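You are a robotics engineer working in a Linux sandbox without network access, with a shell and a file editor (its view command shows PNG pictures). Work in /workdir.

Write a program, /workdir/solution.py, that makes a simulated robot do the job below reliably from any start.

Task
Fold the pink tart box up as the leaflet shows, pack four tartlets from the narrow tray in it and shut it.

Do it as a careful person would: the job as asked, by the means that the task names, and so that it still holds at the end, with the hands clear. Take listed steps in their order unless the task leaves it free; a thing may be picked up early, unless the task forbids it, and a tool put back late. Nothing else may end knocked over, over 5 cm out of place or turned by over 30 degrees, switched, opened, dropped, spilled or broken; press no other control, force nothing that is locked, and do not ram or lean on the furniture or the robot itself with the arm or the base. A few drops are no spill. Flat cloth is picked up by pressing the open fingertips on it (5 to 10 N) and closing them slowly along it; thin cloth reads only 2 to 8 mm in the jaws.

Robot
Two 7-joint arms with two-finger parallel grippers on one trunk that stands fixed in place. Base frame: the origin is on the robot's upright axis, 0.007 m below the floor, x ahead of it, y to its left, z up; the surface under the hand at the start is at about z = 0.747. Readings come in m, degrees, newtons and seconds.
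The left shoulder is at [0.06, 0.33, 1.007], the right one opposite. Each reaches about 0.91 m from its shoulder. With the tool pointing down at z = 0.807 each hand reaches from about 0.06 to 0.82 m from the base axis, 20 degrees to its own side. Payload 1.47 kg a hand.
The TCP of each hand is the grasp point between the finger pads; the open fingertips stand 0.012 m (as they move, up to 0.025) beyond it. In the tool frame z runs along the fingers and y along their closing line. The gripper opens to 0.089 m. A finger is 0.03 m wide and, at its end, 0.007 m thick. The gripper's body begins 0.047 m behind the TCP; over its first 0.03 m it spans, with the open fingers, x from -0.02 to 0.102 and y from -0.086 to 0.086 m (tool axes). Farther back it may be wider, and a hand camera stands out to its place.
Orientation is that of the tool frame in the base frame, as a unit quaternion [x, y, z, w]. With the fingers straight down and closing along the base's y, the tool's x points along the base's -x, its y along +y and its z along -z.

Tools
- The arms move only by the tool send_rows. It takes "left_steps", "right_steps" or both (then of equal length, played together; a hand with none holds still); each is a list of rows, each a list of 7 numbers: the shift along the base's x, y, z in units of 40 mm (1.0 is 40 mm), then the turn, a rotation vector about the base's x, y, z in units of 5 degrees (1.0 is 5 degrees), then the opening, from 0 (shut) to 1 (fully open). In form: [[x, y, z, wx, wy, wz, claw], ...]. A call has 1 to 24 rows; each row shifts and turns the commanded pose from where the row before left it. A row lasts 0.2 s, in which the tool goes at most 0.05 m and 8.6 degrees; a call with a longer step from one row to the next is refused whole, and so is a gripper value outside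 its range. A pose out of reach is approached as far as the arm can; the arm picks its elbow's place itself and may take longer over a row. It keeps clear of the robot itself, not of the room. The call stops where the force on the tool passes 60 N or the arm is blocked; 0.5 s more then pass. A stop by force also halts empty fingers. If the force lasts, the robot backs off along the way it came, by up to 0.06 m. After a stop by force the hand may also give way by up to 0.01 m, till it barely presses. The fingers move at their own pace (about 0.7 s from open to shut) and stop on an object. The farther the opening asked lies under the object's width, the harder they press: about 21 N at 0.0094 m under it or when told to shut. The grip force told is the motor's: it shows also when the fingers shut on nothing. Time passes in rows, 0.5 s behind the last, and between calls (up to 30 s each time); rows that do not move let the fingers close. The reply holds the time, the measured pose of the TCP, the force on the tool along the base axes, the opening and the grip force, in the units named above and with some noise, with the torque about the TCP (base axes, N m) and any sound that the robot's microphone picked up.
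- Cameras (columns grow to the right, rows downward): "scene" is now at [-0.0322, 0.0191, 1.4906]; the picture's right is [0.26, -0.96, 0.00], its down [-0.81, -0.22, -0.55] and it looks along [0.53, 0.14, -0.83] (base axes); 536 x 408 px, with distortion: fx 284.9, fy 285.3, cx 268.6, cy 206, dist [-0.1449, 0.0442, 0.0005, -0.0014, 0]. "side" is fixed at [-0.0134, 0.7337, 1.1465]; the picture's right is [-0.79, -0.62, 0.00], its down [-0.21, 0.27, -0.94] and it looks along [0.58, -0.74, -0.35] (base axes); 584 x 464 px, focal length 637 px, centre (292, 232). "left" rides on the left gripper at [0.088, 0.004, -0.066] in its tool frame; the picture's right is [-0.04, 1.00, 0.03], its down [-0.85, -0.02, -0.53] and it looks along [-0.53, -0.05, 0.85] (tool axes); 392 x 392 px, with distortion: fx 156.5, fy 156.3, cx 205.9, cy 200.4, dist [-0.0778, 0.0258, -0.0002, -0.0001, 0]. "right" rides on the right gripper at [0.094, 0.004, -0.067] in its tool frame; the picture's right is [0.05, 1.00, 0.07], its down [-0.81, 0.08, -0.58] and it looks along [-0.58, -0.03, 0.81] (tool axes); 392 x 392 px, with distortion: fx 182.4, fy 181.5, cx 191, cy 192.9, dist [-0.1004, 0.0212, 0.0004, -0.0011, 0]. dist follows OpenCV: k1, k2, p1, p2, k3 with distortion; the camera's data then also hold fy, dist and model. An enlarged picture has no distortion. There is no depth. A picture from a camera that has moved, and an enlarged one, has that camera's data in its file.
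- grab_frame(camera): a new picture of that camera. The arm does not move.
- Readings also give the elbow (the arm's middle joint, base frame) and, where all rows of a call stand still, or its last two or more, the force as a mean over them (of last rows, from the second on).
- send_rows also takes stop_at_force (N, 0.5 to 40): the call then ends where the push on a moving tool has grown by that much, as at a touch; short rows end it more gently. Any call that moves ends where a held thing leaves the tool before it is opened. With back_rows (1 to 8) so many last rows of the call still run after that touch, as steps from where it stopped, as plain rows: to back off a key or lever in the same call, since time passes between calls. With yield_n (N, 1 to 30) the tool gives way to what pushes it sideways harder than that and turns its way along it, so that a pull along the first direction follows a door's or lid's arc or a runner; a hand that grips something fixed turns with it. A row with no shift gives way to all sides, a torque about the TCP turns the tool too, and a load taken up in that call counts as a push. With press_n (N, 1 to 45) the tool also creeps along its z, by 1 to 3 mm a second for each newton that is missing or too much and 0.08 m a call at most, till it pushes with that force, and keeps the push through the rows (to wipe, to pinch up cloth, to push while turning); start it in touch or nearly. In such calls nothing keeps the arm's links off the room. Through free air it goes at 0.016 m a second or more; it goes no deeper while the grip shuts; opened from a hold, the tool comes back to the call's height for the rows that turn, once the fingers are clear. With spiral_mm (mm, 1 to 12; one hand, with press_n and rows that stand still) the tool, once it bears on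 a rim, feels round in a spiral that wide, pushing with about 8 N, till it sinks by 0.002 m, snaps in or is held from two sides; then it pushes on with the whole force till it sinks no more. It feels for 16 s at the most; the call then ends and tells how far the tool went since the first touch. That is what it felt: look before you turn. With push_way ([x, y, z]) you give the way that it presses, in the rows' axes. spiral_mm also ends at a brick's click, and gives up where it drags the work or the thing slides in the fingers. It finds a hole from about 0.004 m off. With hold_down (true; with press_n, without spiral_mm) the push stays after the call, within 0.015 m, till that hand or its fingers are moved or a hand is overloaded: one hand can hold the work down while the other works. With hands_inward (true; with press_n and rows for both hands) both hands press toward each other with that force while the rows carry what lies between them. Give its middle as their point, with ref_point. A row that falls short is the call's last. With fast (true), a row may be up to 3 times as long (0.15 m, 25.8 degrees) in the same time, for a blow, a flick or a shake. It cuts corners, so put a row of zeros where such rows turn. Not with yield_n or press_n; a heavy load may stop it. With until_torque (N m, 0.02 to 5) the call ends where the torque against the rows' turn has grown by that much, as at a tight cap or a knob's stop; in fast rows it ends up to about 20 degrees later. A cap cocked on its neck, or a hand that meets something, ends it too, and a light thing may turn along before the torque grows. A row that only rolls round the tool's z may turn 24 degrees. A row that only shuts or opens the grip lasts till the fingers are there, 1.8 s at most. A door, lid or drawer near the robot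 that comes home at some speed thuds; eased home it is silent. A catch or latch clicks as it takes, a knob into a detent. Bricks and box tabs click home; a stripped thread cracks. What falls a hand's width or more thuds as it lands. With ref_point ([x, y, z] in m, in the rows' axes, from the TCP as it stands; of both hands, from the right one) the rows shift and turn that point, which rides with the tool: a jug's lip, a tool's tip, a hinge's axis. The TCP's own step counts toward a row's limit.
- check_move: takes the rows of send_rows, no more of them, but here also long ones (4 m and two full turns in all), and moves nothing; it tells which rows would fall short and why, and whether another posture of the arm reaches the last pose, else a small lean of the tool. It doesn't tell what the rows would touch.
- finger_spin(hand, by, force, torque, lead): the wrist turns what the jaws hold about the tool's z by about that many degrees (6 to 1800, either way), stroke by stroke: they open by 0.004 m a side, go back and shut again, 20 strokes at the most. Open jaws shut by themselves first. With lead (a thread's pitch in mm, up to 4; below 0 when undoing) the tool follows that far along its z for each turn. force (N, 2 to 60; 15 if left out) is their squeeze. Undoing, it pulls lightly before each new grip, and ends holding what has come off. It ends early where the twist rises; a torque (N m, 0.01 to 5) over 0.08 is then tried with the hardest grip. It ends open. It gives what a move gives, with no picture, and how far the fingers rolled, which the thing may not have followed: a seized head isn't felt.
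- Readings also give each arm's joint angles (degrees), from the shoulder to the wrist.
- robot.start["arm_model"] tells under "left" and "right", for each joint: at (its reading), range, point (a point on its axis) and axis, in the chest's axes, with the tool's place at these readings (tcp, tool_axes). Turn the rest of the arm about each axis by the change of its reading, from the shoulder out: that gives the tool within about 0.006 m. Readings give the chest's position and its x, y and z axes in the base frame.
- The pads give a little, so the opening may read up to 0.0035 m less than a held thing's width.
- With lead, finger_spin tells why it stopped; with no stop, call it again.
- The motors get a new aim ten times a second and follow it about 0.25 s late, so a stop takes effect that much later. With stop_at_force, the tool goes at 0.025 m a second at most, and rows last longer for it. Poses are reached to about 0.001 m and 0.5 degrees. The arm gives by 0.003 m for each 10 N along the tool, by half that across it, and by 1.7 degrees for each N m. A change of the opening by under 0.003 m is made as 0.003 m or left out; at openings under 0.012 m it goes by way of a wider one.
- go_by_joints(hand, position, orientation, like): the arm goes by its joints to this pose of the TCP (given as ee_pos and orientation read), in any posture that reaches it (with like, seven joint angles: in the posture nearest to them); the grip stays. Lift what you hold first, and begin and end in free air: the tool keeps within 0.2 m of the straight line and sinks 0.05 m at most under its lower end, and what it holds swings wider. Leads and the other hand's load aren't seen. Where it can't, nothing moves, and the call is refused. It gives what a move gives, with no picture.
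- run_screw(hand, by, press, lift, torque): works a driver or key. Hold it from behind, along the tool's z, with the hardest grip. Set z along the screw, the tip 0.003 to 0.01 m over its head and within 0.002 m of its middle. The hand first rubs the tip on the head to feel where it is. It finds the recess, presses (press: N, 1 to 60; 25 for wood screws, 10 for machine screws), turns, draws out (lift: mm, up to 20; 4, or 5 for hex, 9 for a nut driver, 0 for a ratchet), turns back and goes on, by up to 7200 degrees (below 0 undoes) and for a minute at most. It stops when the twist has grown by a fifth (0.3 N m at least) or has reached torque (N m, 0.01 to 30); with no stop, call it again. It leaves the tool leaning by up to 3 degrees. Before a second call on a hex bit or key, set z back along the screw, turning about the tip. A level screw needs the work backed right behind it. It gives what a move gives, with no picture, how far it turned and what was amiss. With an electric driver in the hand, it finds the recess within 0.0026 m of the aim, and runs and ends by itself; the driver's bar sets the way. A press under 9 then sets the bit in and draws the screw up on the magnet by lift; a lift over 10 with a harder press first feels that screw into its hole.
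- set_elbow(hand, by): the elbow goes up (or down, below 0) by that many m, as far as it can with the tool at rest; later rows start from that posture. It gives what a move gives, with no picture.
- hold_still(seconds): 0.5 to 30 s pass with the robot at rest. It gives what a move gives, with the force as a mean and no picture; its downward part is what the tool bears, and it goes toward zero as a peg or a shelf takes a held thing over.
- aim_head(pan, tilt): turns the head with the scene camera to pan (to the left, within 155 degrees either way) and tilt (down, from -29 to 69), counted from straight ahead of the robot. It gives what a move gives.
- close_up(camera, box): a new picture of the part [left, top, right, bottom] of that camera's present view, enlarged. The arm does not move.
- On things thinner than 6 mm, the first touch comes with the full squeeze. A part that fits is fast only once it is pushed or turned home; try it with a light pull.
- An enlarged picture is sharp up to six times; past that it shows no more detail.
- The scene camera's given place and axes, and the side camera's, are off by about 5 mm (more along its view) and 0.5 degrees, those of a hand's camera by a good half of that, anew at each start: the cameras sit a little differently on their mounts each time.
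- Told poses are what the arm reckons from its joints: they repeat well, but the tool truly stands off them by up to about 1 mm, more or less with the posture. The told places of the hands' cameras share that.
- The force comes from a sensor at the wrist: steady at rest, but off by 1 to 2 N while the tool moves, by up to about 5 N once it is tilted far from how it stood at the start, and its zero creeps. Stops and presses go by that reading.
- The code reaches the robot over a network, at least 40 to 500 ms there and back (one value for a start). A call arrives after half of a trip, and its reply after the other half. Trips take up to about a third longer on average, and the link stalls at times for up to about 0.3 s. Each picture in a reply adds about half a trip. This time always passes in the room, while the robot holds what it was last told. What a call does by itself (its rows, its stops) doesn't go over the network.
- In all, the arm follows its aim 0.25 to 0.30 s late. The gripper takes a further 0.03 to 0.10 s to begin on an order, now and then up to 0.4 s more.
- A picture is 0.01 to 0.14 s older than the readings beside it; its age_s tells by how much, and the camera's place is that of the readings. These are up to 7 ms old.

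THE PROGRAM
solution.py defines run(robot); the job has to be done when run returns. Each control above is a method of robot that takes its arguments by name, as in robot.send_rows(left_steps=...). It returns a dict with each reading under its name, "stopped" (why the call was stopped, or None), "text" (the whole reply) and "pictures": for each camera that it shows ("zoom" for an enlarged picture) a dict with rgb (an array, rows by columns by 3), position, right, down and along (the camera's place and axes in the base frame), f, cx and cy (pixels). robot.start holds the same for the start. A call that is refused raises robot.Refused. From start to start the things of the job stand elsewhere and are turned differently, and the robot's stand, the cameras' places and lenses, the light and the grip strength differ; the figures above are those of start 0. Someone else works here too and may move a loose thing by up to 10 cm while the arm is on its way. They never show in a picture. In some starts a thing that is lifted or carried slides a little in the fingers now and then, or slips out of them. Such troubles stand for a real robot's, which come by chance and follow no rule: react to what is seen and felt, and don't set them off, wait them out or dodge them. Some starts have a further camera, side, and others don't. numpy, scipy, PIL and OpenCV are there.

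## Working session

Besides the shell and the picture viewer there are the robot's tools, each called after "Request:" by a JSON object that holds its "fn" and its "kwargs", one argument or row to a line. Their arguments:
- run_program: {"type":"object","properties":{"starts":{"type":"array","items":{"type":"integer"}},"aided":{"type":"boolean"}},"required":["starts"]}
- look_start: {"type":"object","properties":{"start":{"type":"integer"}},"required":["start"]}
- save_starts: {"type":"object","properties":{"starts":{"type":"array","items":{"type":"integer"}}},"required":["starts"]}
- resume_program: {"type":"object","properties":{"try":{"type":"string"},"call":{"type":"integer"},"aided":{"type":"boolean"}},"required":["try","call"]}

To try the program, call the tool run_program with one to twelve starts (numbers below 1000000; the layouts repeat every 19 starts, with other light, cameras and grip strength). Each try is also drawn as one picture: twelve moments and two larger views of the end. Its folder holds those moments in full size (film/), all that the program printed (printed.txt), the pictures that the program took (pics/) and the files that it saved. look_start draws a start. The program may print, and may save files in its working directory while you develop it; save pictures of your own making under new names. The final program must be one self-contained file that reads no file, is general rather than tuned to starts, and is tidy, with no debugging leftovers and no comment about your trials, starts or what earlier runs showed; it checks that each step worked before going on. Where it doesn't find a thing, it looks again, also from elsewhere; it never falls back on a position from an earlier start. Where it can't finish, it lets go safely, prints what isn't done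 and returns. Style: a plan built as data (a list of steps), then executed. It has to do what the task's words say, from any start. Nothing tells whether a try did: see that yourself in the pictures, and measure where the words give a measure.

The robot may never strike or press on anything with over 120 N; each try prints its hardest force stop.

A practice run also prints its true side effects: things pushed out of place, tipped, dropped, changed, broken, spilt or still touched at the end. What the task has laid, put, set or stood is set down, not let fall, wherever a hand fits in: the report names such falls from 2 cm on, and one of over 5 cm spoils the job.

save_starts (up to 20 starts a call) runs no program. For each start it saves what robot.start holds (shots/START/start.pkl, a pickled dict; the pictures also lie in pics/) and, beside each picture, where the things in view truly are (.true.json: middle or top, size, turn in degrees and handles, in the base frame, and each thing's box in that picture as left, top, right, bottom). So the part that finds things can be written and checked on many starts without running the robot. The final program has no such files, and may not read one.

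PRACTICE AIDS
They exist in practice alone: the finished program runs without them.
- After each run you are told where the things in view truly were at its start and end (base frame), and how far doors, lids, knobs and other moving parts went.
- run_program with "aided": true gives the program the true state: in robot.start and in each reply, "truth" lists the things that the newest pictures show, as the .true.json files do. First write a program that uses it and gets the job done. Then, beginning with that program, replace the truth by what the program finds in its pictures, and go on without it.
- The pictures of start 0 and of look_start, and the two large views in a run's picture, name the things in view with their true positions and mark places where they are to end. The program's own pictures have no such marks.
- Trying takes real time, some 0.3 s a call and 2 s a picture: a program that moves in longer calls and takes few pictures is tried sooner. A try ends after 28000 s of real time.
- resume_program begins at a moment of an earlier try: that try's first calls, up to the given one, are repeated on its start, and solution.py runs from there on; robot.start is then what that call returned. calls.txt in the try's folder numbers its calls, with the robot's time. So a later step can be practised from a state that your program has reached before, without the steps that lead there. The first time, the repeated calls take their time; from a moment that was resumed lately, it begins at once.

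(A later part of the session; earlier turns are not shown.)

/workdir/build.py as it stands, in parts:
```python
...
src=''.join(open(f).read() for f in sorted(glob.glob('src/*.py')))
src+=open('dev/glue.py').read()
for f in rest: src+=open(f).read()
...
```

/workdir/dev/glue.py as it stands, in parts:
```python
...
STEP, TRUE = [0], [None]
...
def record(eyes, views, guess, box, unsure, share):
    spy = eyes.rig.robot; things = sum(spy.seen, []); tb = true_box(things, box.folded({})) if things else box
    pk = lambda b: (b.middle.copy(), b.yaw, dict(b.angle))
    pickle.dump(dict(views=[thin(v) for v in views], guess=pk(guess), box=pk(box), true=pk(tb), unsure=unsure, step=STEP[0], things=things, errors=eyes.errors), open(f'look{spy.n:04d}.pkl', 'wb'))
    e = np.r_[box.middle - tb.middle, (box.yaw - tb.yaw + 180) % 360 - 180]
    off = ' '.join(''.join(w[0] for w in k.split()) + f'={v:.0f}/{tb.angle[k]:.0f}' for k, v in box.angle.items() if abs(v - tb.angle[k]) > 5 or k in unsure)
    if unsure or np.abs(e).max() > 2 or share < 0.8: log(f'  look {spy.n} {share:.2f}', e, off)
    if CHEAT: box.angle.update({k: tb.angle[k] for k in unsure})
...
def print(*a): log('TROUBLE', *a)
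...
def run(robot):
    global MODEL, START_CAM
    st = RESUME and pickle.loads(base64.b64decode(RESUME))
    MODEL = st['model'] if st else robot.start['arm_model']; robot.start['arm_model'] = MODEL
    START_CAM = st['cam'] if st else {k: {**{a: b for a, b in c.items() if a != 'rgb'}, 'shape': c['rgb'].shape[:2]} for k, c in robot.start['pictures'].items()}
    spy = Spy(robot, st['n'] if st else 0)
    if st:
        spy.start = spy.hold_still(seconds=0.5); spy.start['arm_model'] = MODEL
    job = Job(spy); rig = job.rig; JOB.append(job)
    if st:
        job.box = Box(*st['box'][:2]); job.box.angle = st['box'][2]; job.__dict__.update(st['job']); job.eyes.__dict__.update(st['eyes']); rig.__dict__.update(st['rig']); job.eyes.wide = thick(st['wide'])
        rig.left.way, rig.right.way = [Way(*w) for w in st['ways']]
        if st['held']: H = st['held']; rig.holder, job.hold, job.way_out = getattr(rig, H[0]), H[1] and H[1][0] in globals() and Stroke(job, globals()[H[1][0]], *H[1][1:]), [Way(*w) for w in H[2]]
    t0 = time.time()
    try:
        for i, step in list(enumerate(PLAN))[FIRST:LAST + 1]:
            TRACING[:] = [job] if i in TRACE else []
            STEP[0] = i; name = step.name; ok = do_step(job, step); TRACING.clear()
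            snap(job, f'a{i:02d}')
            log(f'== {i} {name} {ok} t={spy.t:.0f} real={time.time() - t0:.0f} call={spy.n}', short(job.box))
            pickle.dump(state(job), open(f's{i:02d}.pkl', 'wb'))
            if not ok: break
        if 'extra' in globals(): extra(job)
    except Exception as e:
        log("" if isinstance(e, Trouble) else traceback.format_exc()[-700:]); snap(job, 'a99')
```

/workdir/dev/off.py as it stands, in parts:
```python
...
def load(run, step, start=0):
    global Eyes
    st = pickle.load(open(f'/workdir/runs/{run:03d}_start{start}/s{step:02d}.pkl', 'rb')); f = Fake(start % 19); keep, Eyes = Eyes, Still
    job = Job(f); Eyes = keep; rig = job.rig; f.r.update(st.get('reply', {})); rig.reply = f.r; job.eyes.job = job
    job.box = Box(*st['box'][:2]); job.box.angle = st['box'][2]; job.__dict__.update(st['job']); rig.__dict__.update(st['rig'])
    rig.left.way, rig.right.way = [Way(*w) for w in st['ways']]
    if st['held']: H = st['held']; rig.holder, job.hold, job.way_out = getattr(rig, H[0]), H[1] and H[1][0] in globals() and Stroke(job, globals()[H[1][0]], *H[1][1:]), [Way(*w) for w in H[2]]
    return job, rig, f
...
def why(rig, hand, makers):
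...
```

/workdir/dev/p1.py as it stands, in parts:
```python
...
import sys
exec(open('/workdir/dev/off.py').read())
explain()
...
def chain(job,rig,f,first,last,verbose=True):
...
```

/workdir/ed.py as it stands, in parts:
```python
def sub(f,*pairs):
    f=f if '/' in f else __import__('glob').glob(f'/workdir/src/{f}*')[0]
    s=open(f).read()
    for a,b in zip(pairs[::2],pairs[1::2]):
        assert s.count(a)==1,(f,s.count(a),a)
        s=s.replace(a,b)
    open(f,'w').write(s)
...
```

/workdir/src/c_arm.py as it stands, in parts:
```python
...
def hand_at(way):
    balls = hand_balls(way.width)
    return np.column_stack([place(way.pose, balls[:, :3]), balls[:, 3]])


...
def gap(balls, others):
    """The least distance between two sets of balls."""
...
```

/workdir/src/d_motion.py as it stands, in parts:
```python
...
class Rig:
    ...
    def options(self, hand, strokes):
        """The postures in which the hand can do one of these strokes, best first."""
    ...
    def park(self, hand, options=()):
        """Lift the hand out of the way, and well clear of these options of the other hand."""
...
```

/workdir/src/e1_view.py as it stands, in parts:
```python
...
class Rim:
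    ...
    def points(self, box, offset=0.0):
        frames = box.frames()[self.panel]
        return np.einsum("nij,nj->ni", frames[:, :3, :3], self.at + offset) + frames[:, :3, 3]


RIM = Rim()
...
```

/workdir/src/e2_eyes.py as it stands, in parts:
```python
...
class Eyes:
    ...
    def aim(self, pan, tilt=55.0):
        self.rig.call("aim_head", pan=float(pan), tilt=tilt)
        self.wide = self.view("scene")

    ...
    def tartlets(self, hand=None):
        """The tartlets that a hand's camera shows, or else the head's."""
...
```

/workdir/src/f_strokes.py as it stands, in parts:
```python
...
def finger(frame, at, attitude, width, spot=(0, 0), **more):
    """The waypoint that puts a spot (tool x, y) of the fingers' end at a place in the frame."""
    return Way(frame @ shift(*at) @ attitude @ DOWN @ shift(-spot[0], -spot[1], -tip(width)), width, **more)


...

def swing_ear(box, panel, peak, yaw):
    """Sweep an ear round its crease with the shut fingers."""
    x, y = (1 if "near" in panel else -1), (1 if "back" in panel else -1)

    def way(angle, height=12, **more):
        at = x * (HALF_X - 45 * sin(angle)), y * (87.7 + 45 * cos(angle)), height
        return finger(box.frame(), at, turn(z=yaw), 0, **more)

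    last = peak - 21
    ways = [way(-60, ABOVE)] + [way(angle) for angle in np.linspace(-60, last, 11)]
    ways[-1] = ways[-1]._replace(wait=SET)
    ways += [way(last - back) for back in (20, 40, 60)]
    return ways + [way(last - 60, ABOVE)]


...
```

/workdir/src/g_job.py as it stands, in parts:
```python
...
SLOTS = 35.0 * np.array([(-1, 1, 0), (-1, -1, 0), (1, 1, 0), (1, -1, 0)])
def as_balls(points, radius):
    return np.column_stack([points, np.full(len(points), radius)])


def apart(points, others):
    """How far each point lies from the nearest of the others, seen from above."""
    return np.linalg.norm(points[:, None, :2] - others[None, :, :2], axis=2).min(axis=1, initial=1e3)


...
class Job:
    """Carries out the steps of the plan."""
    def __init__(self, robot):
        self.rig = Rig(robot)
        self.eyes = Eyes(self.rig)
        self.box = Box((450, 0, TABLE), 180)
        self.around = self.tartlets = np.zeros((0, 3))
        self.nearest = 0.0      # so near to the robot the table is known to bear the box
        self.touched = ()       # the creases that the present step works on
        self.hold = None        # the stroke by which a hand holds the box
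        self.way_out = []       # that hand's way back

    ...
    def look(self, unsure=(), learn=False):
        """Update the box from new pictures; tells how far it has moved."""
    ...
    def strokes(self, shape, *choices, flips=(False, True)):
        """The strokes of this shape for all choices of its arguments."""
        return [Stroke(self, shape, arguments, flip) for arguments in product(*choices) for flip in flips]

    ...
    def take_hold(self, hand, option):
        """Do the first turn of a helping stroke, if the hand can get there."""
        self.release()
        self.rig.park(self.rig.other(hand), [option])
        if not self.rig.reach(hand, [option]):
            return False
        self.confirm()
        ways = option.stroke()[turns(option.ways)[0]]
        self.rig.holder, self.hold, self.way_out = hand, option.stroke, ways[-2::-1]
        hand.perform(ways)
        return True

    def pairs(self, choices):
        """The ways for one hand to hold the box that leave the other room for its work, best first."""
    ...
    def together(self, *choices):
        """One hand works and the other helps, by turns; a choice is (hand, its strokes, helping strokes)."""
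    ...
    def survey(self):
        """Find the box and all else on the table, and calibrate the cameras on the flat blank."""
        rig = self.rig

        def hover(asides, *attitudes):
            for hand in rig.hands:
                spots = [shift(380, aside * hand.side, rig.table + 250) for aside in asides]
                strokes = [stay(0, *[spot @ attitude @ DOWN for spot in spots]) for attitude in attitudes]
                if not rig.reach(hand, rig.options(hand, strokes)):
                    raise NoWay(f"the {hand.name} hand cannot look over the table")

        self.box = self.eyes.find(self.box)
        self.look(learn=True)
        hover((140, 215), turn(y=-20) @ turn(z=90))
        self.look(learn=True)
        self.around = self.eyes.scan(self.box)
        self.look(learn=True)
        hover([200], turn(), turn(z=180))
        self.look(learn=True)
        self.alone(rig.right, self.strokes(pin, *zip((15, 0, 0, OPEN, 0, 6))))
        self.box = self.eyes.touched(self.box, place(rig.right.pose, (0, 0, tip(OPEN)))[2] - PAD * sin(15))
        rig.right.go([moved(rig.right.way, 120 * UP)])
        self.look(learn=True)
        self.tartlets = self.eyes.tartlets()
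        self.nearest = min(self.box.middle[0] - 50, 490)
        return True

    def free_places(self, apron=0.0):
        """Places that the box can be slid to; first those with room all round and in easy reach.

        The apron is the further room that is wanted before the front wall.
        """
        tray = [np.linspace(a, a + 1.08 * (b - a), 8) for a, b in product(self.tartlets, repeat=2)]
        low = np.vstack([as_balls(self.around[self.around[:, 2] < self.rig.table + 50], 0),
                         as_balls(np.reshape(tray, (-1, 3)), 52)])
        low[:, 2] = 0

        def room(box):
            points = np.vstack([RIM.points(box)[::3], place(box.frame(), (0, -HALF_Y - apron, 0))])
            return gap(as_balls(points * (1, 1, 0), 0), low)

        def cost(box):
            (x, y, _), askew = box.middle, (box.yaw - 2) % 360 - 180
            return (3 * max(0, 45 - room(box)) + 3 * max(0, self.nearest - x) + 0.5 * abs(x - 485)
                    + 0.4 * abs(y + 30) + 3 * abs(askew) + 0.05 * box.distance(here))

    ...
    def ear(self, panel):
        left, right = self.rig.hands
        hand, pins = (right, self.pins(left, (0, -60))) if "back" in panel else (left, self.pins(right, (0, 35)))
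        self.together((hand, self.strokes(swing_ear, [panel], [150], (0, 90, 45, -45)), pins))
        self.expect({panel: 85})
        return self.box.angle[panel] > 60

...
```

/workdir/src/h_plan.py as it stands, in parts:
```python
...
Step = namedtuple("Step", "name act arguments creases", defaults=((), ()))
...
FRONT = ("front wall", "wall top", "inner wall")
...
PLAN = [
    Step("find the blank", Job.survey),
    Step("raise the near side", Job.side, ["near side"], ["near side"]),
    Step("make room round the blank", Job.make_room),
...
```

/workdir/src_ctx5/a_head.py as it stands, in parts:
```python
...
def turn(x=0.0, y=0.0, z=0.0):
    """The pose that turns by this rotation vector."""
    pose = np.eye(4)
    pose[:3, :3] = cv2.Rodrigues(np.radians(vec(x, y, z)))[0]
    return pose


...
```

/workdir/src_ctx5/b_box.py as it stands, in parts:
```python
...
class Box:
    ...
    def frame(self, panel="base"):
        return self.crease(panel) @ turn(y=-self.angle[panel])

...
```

View /workdir/v/m.png

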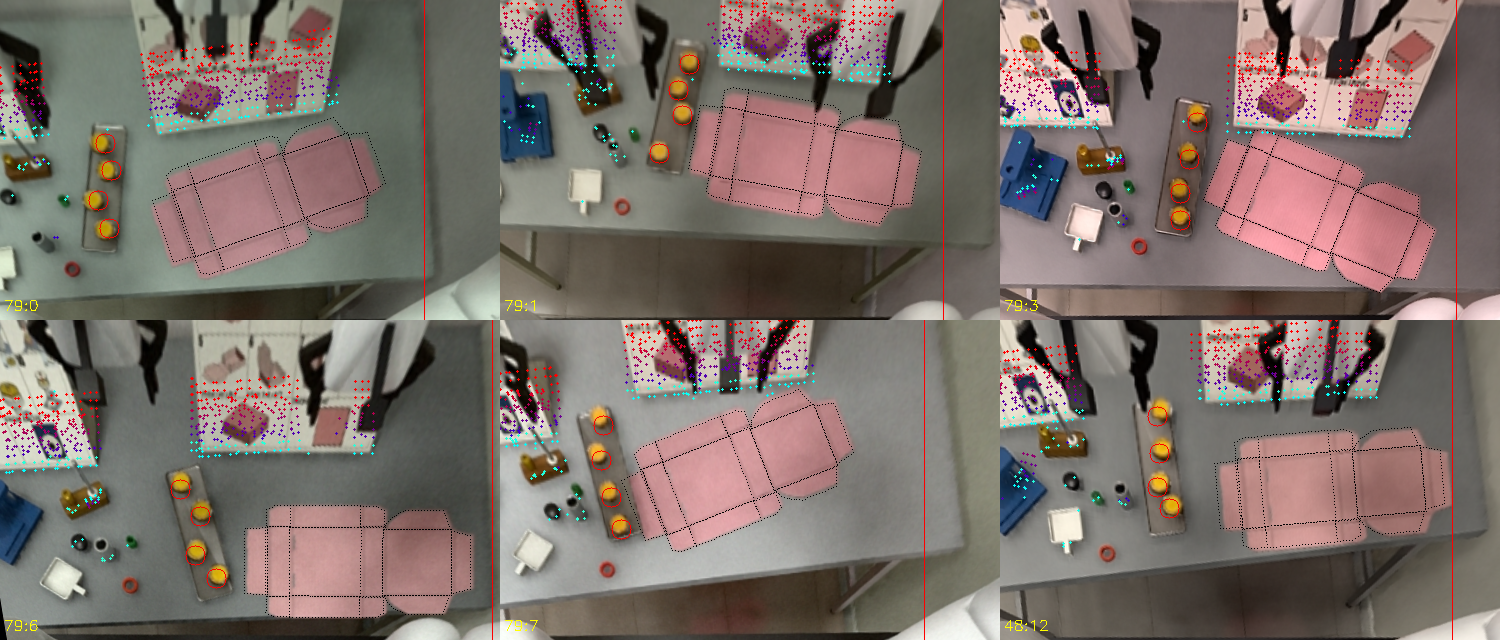

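```bash
cd /workdir && cat > dev/t.py <<'E'
__name__='x'; exec(open('/workdir/dev/p1.py').read())
job,rig,f=load(79,0,3); chain(job,rig,f,1,3,False); log=print
S=job.strokes(swing_ear,['near back ear'],[150],(0,90,45,-45)); print(len(rig.options(rig.right,S))); why(rig,rig.right,S)
job,rig,f=load(79,8,1); chain(job,rig,f,9,15,False); log=print
t=job.tartlets[job.tartlets[:,0].argmax()]; print(t)
others=job.tartlets[apart(job.tartlets,t[None])>1]
for s in job.strokes(carry,[t],[SLOTS[0]],range(20,140,20),(-24,)):
    h=hand_at(s()[2])[-4:]; print(s.arguments[2:],s.flip,gap(h,as_balls(job.around,0)).round(),gap(h,as_balls(others,27)).round(),end=' '); why(rig,rig.left,[s])
print(job.around[apart(job.around,t[None])<75]-[0,0,rig.table])
E
python3 dev/t.py 2>&1 | cut -c1-150
```

```text
0
       right 0 False slack=-9@1
       right 1 True slack=-7@1 wall=8@0
       right 2 False slack=-7@1 wall=-0@0
       right 3 True slack=-7@1 wall=-7@0
       right 4 False slack=-7@1 wall=8@0
       right 5 True slack=-7@1 wall=-3@0
[993.3 462.5 757.5]
(20, -24) False 79.0 371.0        left 0 False reach=-208@0 slack=-17@0 things=-22@3
(20, -24) True 79.0 371.0        left 0 True reach=-222@1 slack=-80@5 table=-41@7 things=-18@3
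(40, -24) False 83.0 361.0        left 0 False reach=-191@1 slack=-80@5 table=-42@7 things=-19@2
(40, -24) True 83.0 361.0        left 0 True reach=-192@3 slack=-27@2 things=-13@2
(60, -24) False 90.0 351.0        left 0 False reach=-180@3 slack=-80@4 table=-42@7 things=-15@2
(60, -24) True 90.0 351.0        left 0 True reach=-170@1 slack=-80@4 table=-42@7 things=-20@3
(80, -24) False 102.0 347.0        left 0 False reach=-242@0 slack=-59@1 things=-6@0
(80, -24) True 102.0 347.0        left 0 True reach=-139@2 slack=-80@4 table=-41@7 things=-20@3
(100, -24) False 106.0 350.0        left 0 False reach=-150@2 slack=-80@5 table=-37@7 things=-14@1
(100, -24) True 106.0 350.0        left 0 True reach=-153@0 slack=-40@0 things=-22@2
(120, -24) False 94.0 358.0        left 0 False reach=-187@1 slack=-29@0 things=-21@2
(120, -24) True 94.0 358.0        left 0 True reach=-150@3 slack=-27@2 things=-21@1
[[929.6 469.9 245.8]
 [929.7 473.1 245.8]
 [937.9 422.4 245.8]
 [938.6 442.5 245.8]
 [939.1 459.  245.8]
 [940.1 486.8 245.8]
 [940.6 503.2 245.8]
 [958.9 421.7 280.8]
 [959.6 441.8 280.8]
 [961.1 486.1 280.8]
 [961.6 502.5 280.8]
 [962.2 519.6 280.8]
 [979.  394.6 315.8]
 [979.9 421.  315.8]
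 [982.6 501.8 315.8]
 [983.1 518.9 315.8]
 [983.5 530.8 315.8]]
```

```bash
cd /workdir && python3 - <<'E'
from ed import *
sub('src/f_strokes.py','def swing_ear(box, panel, peak, yaw):','def swing_ear(box, panel, peak, lean, yaw):',
'return finger(box.frame(), at, turn(z=yaw), 0, **more)','return finger(box.frame(), at, turn(y=-x * lean) @ turn(z=yaw), 0, **more)')
sub('src/g_job.py','[panel], [150], (0, 90, 45, -45))','[panel], [150], (0, 18), (0, 90, 45, -45))',
'''        self.tartlets = self.eyes.tartlets()
        self.nearest = min(self.box.middle[0] - 50, 490)
        return True
''','''        self.nearest = min(RIM.points(self.box)[:, 0].min() + 130, 505)
        return True

    def find_tray(self):
        """Of all that is round and yellow, the tartlets are the four that lie together."""
        self.rig.park(self.rig.left)
        self.eyes.aim(self.eyes.pan + 3)
        seen = self.eyes.tartlets()
        if len(seen) < 4:
            self.rig.park(self.rig.right)
            return False
        self.tray = self.tartlets = seen[np.argsort(apart(seen, np.median(seen, axis=0)[None]))[:4]]
        self.look()
        return True
''','self.around = self.tartlets = np.zeros((0, 3))','self.around = self.tray = self.tartlets = np.zeros((0, 3))',
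'3 * max(0, self.nearest - x)','2 * max(0, self.nearest - x)',
'''        self.tartlets = self.eyes.tartlets()
        self.look()
        blocked''','''        seen = self.eyes.tartlets()
        self.tartlets = seen[apart(seen, np.vstack(np.linspace(self.tray, self.box.middle, 5))) < 140]
        self.look()
        blocked''','product(self.tartlets, repeat=2)','product(self.tray, repeat=2)')
sub('src/g_job.py','''        self.eyes.aim(self.eyes.pan + 3)
''','')
sub('src/h_plan.py','''    Step("find the blank", Job.survey),
''','''    Step("find the blank and the tartlets", Job.survey),
''')
sub('src/g_job.py','''505)
        return True
''','''505)
        return self.find_tray()
''')
sub('dev/off.py',"    rig.left.way, rig.right.way","    if 'tray' not in st['job']: job.tray = job.tartlets = job.tartlets[:4]; job.nearest = min(job.nearest + 15, 505)\n    rig.left.way, rig.right.way")
sub('dev/glue.py',"        rig.left.way, rig.right.way = [","        if 'tray' not in st['job']: job.tray = job.tartlets = job.tartlets[:4]\n        rig.left.way, rig.right.way = [")
# terser logs
sub('dev/glue.py',"if abs(v - tb.angle[k]) > 5 or k in unsure)","if (abs(v - tb.angle[k]) > 7 and 'ear' not in k and k not in FRONT) or k in unsure)",
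"if unsure or np.abs(e).max() > 2 or share < 0.8:","if unsure or (STEP[0] and np.abs(e).max() > 2.5) or share < 0.62:")
E
python3 dev/p1.py 79 1,3 1 2>&1 | cut -c1-250 | tail & python3 dev/p1.py 79 6,48:12 1 2>&1 | cut -c1-250 | tail; wait; python3 build.py 0 20
```

```text
6 [ 346. -263.] 180 2>421,-283,182 9?>451,-223,182 10>436,-183,182 15>481,-203,182 (40s)
12 [ 527. -194.] 185 2>482,-174,182 10>482,-74,182 15>482,-134,182 (44s)
1 [ 572. -134.] 170 2>512,-174,182 10>512,-94,182 (43s)
3 [ 449. -175.] 158 2>419,-215,182 9?>419,-155,182 10>419,-115,182 12?>419,-195,182 15>464,-155,182 (53s)
```

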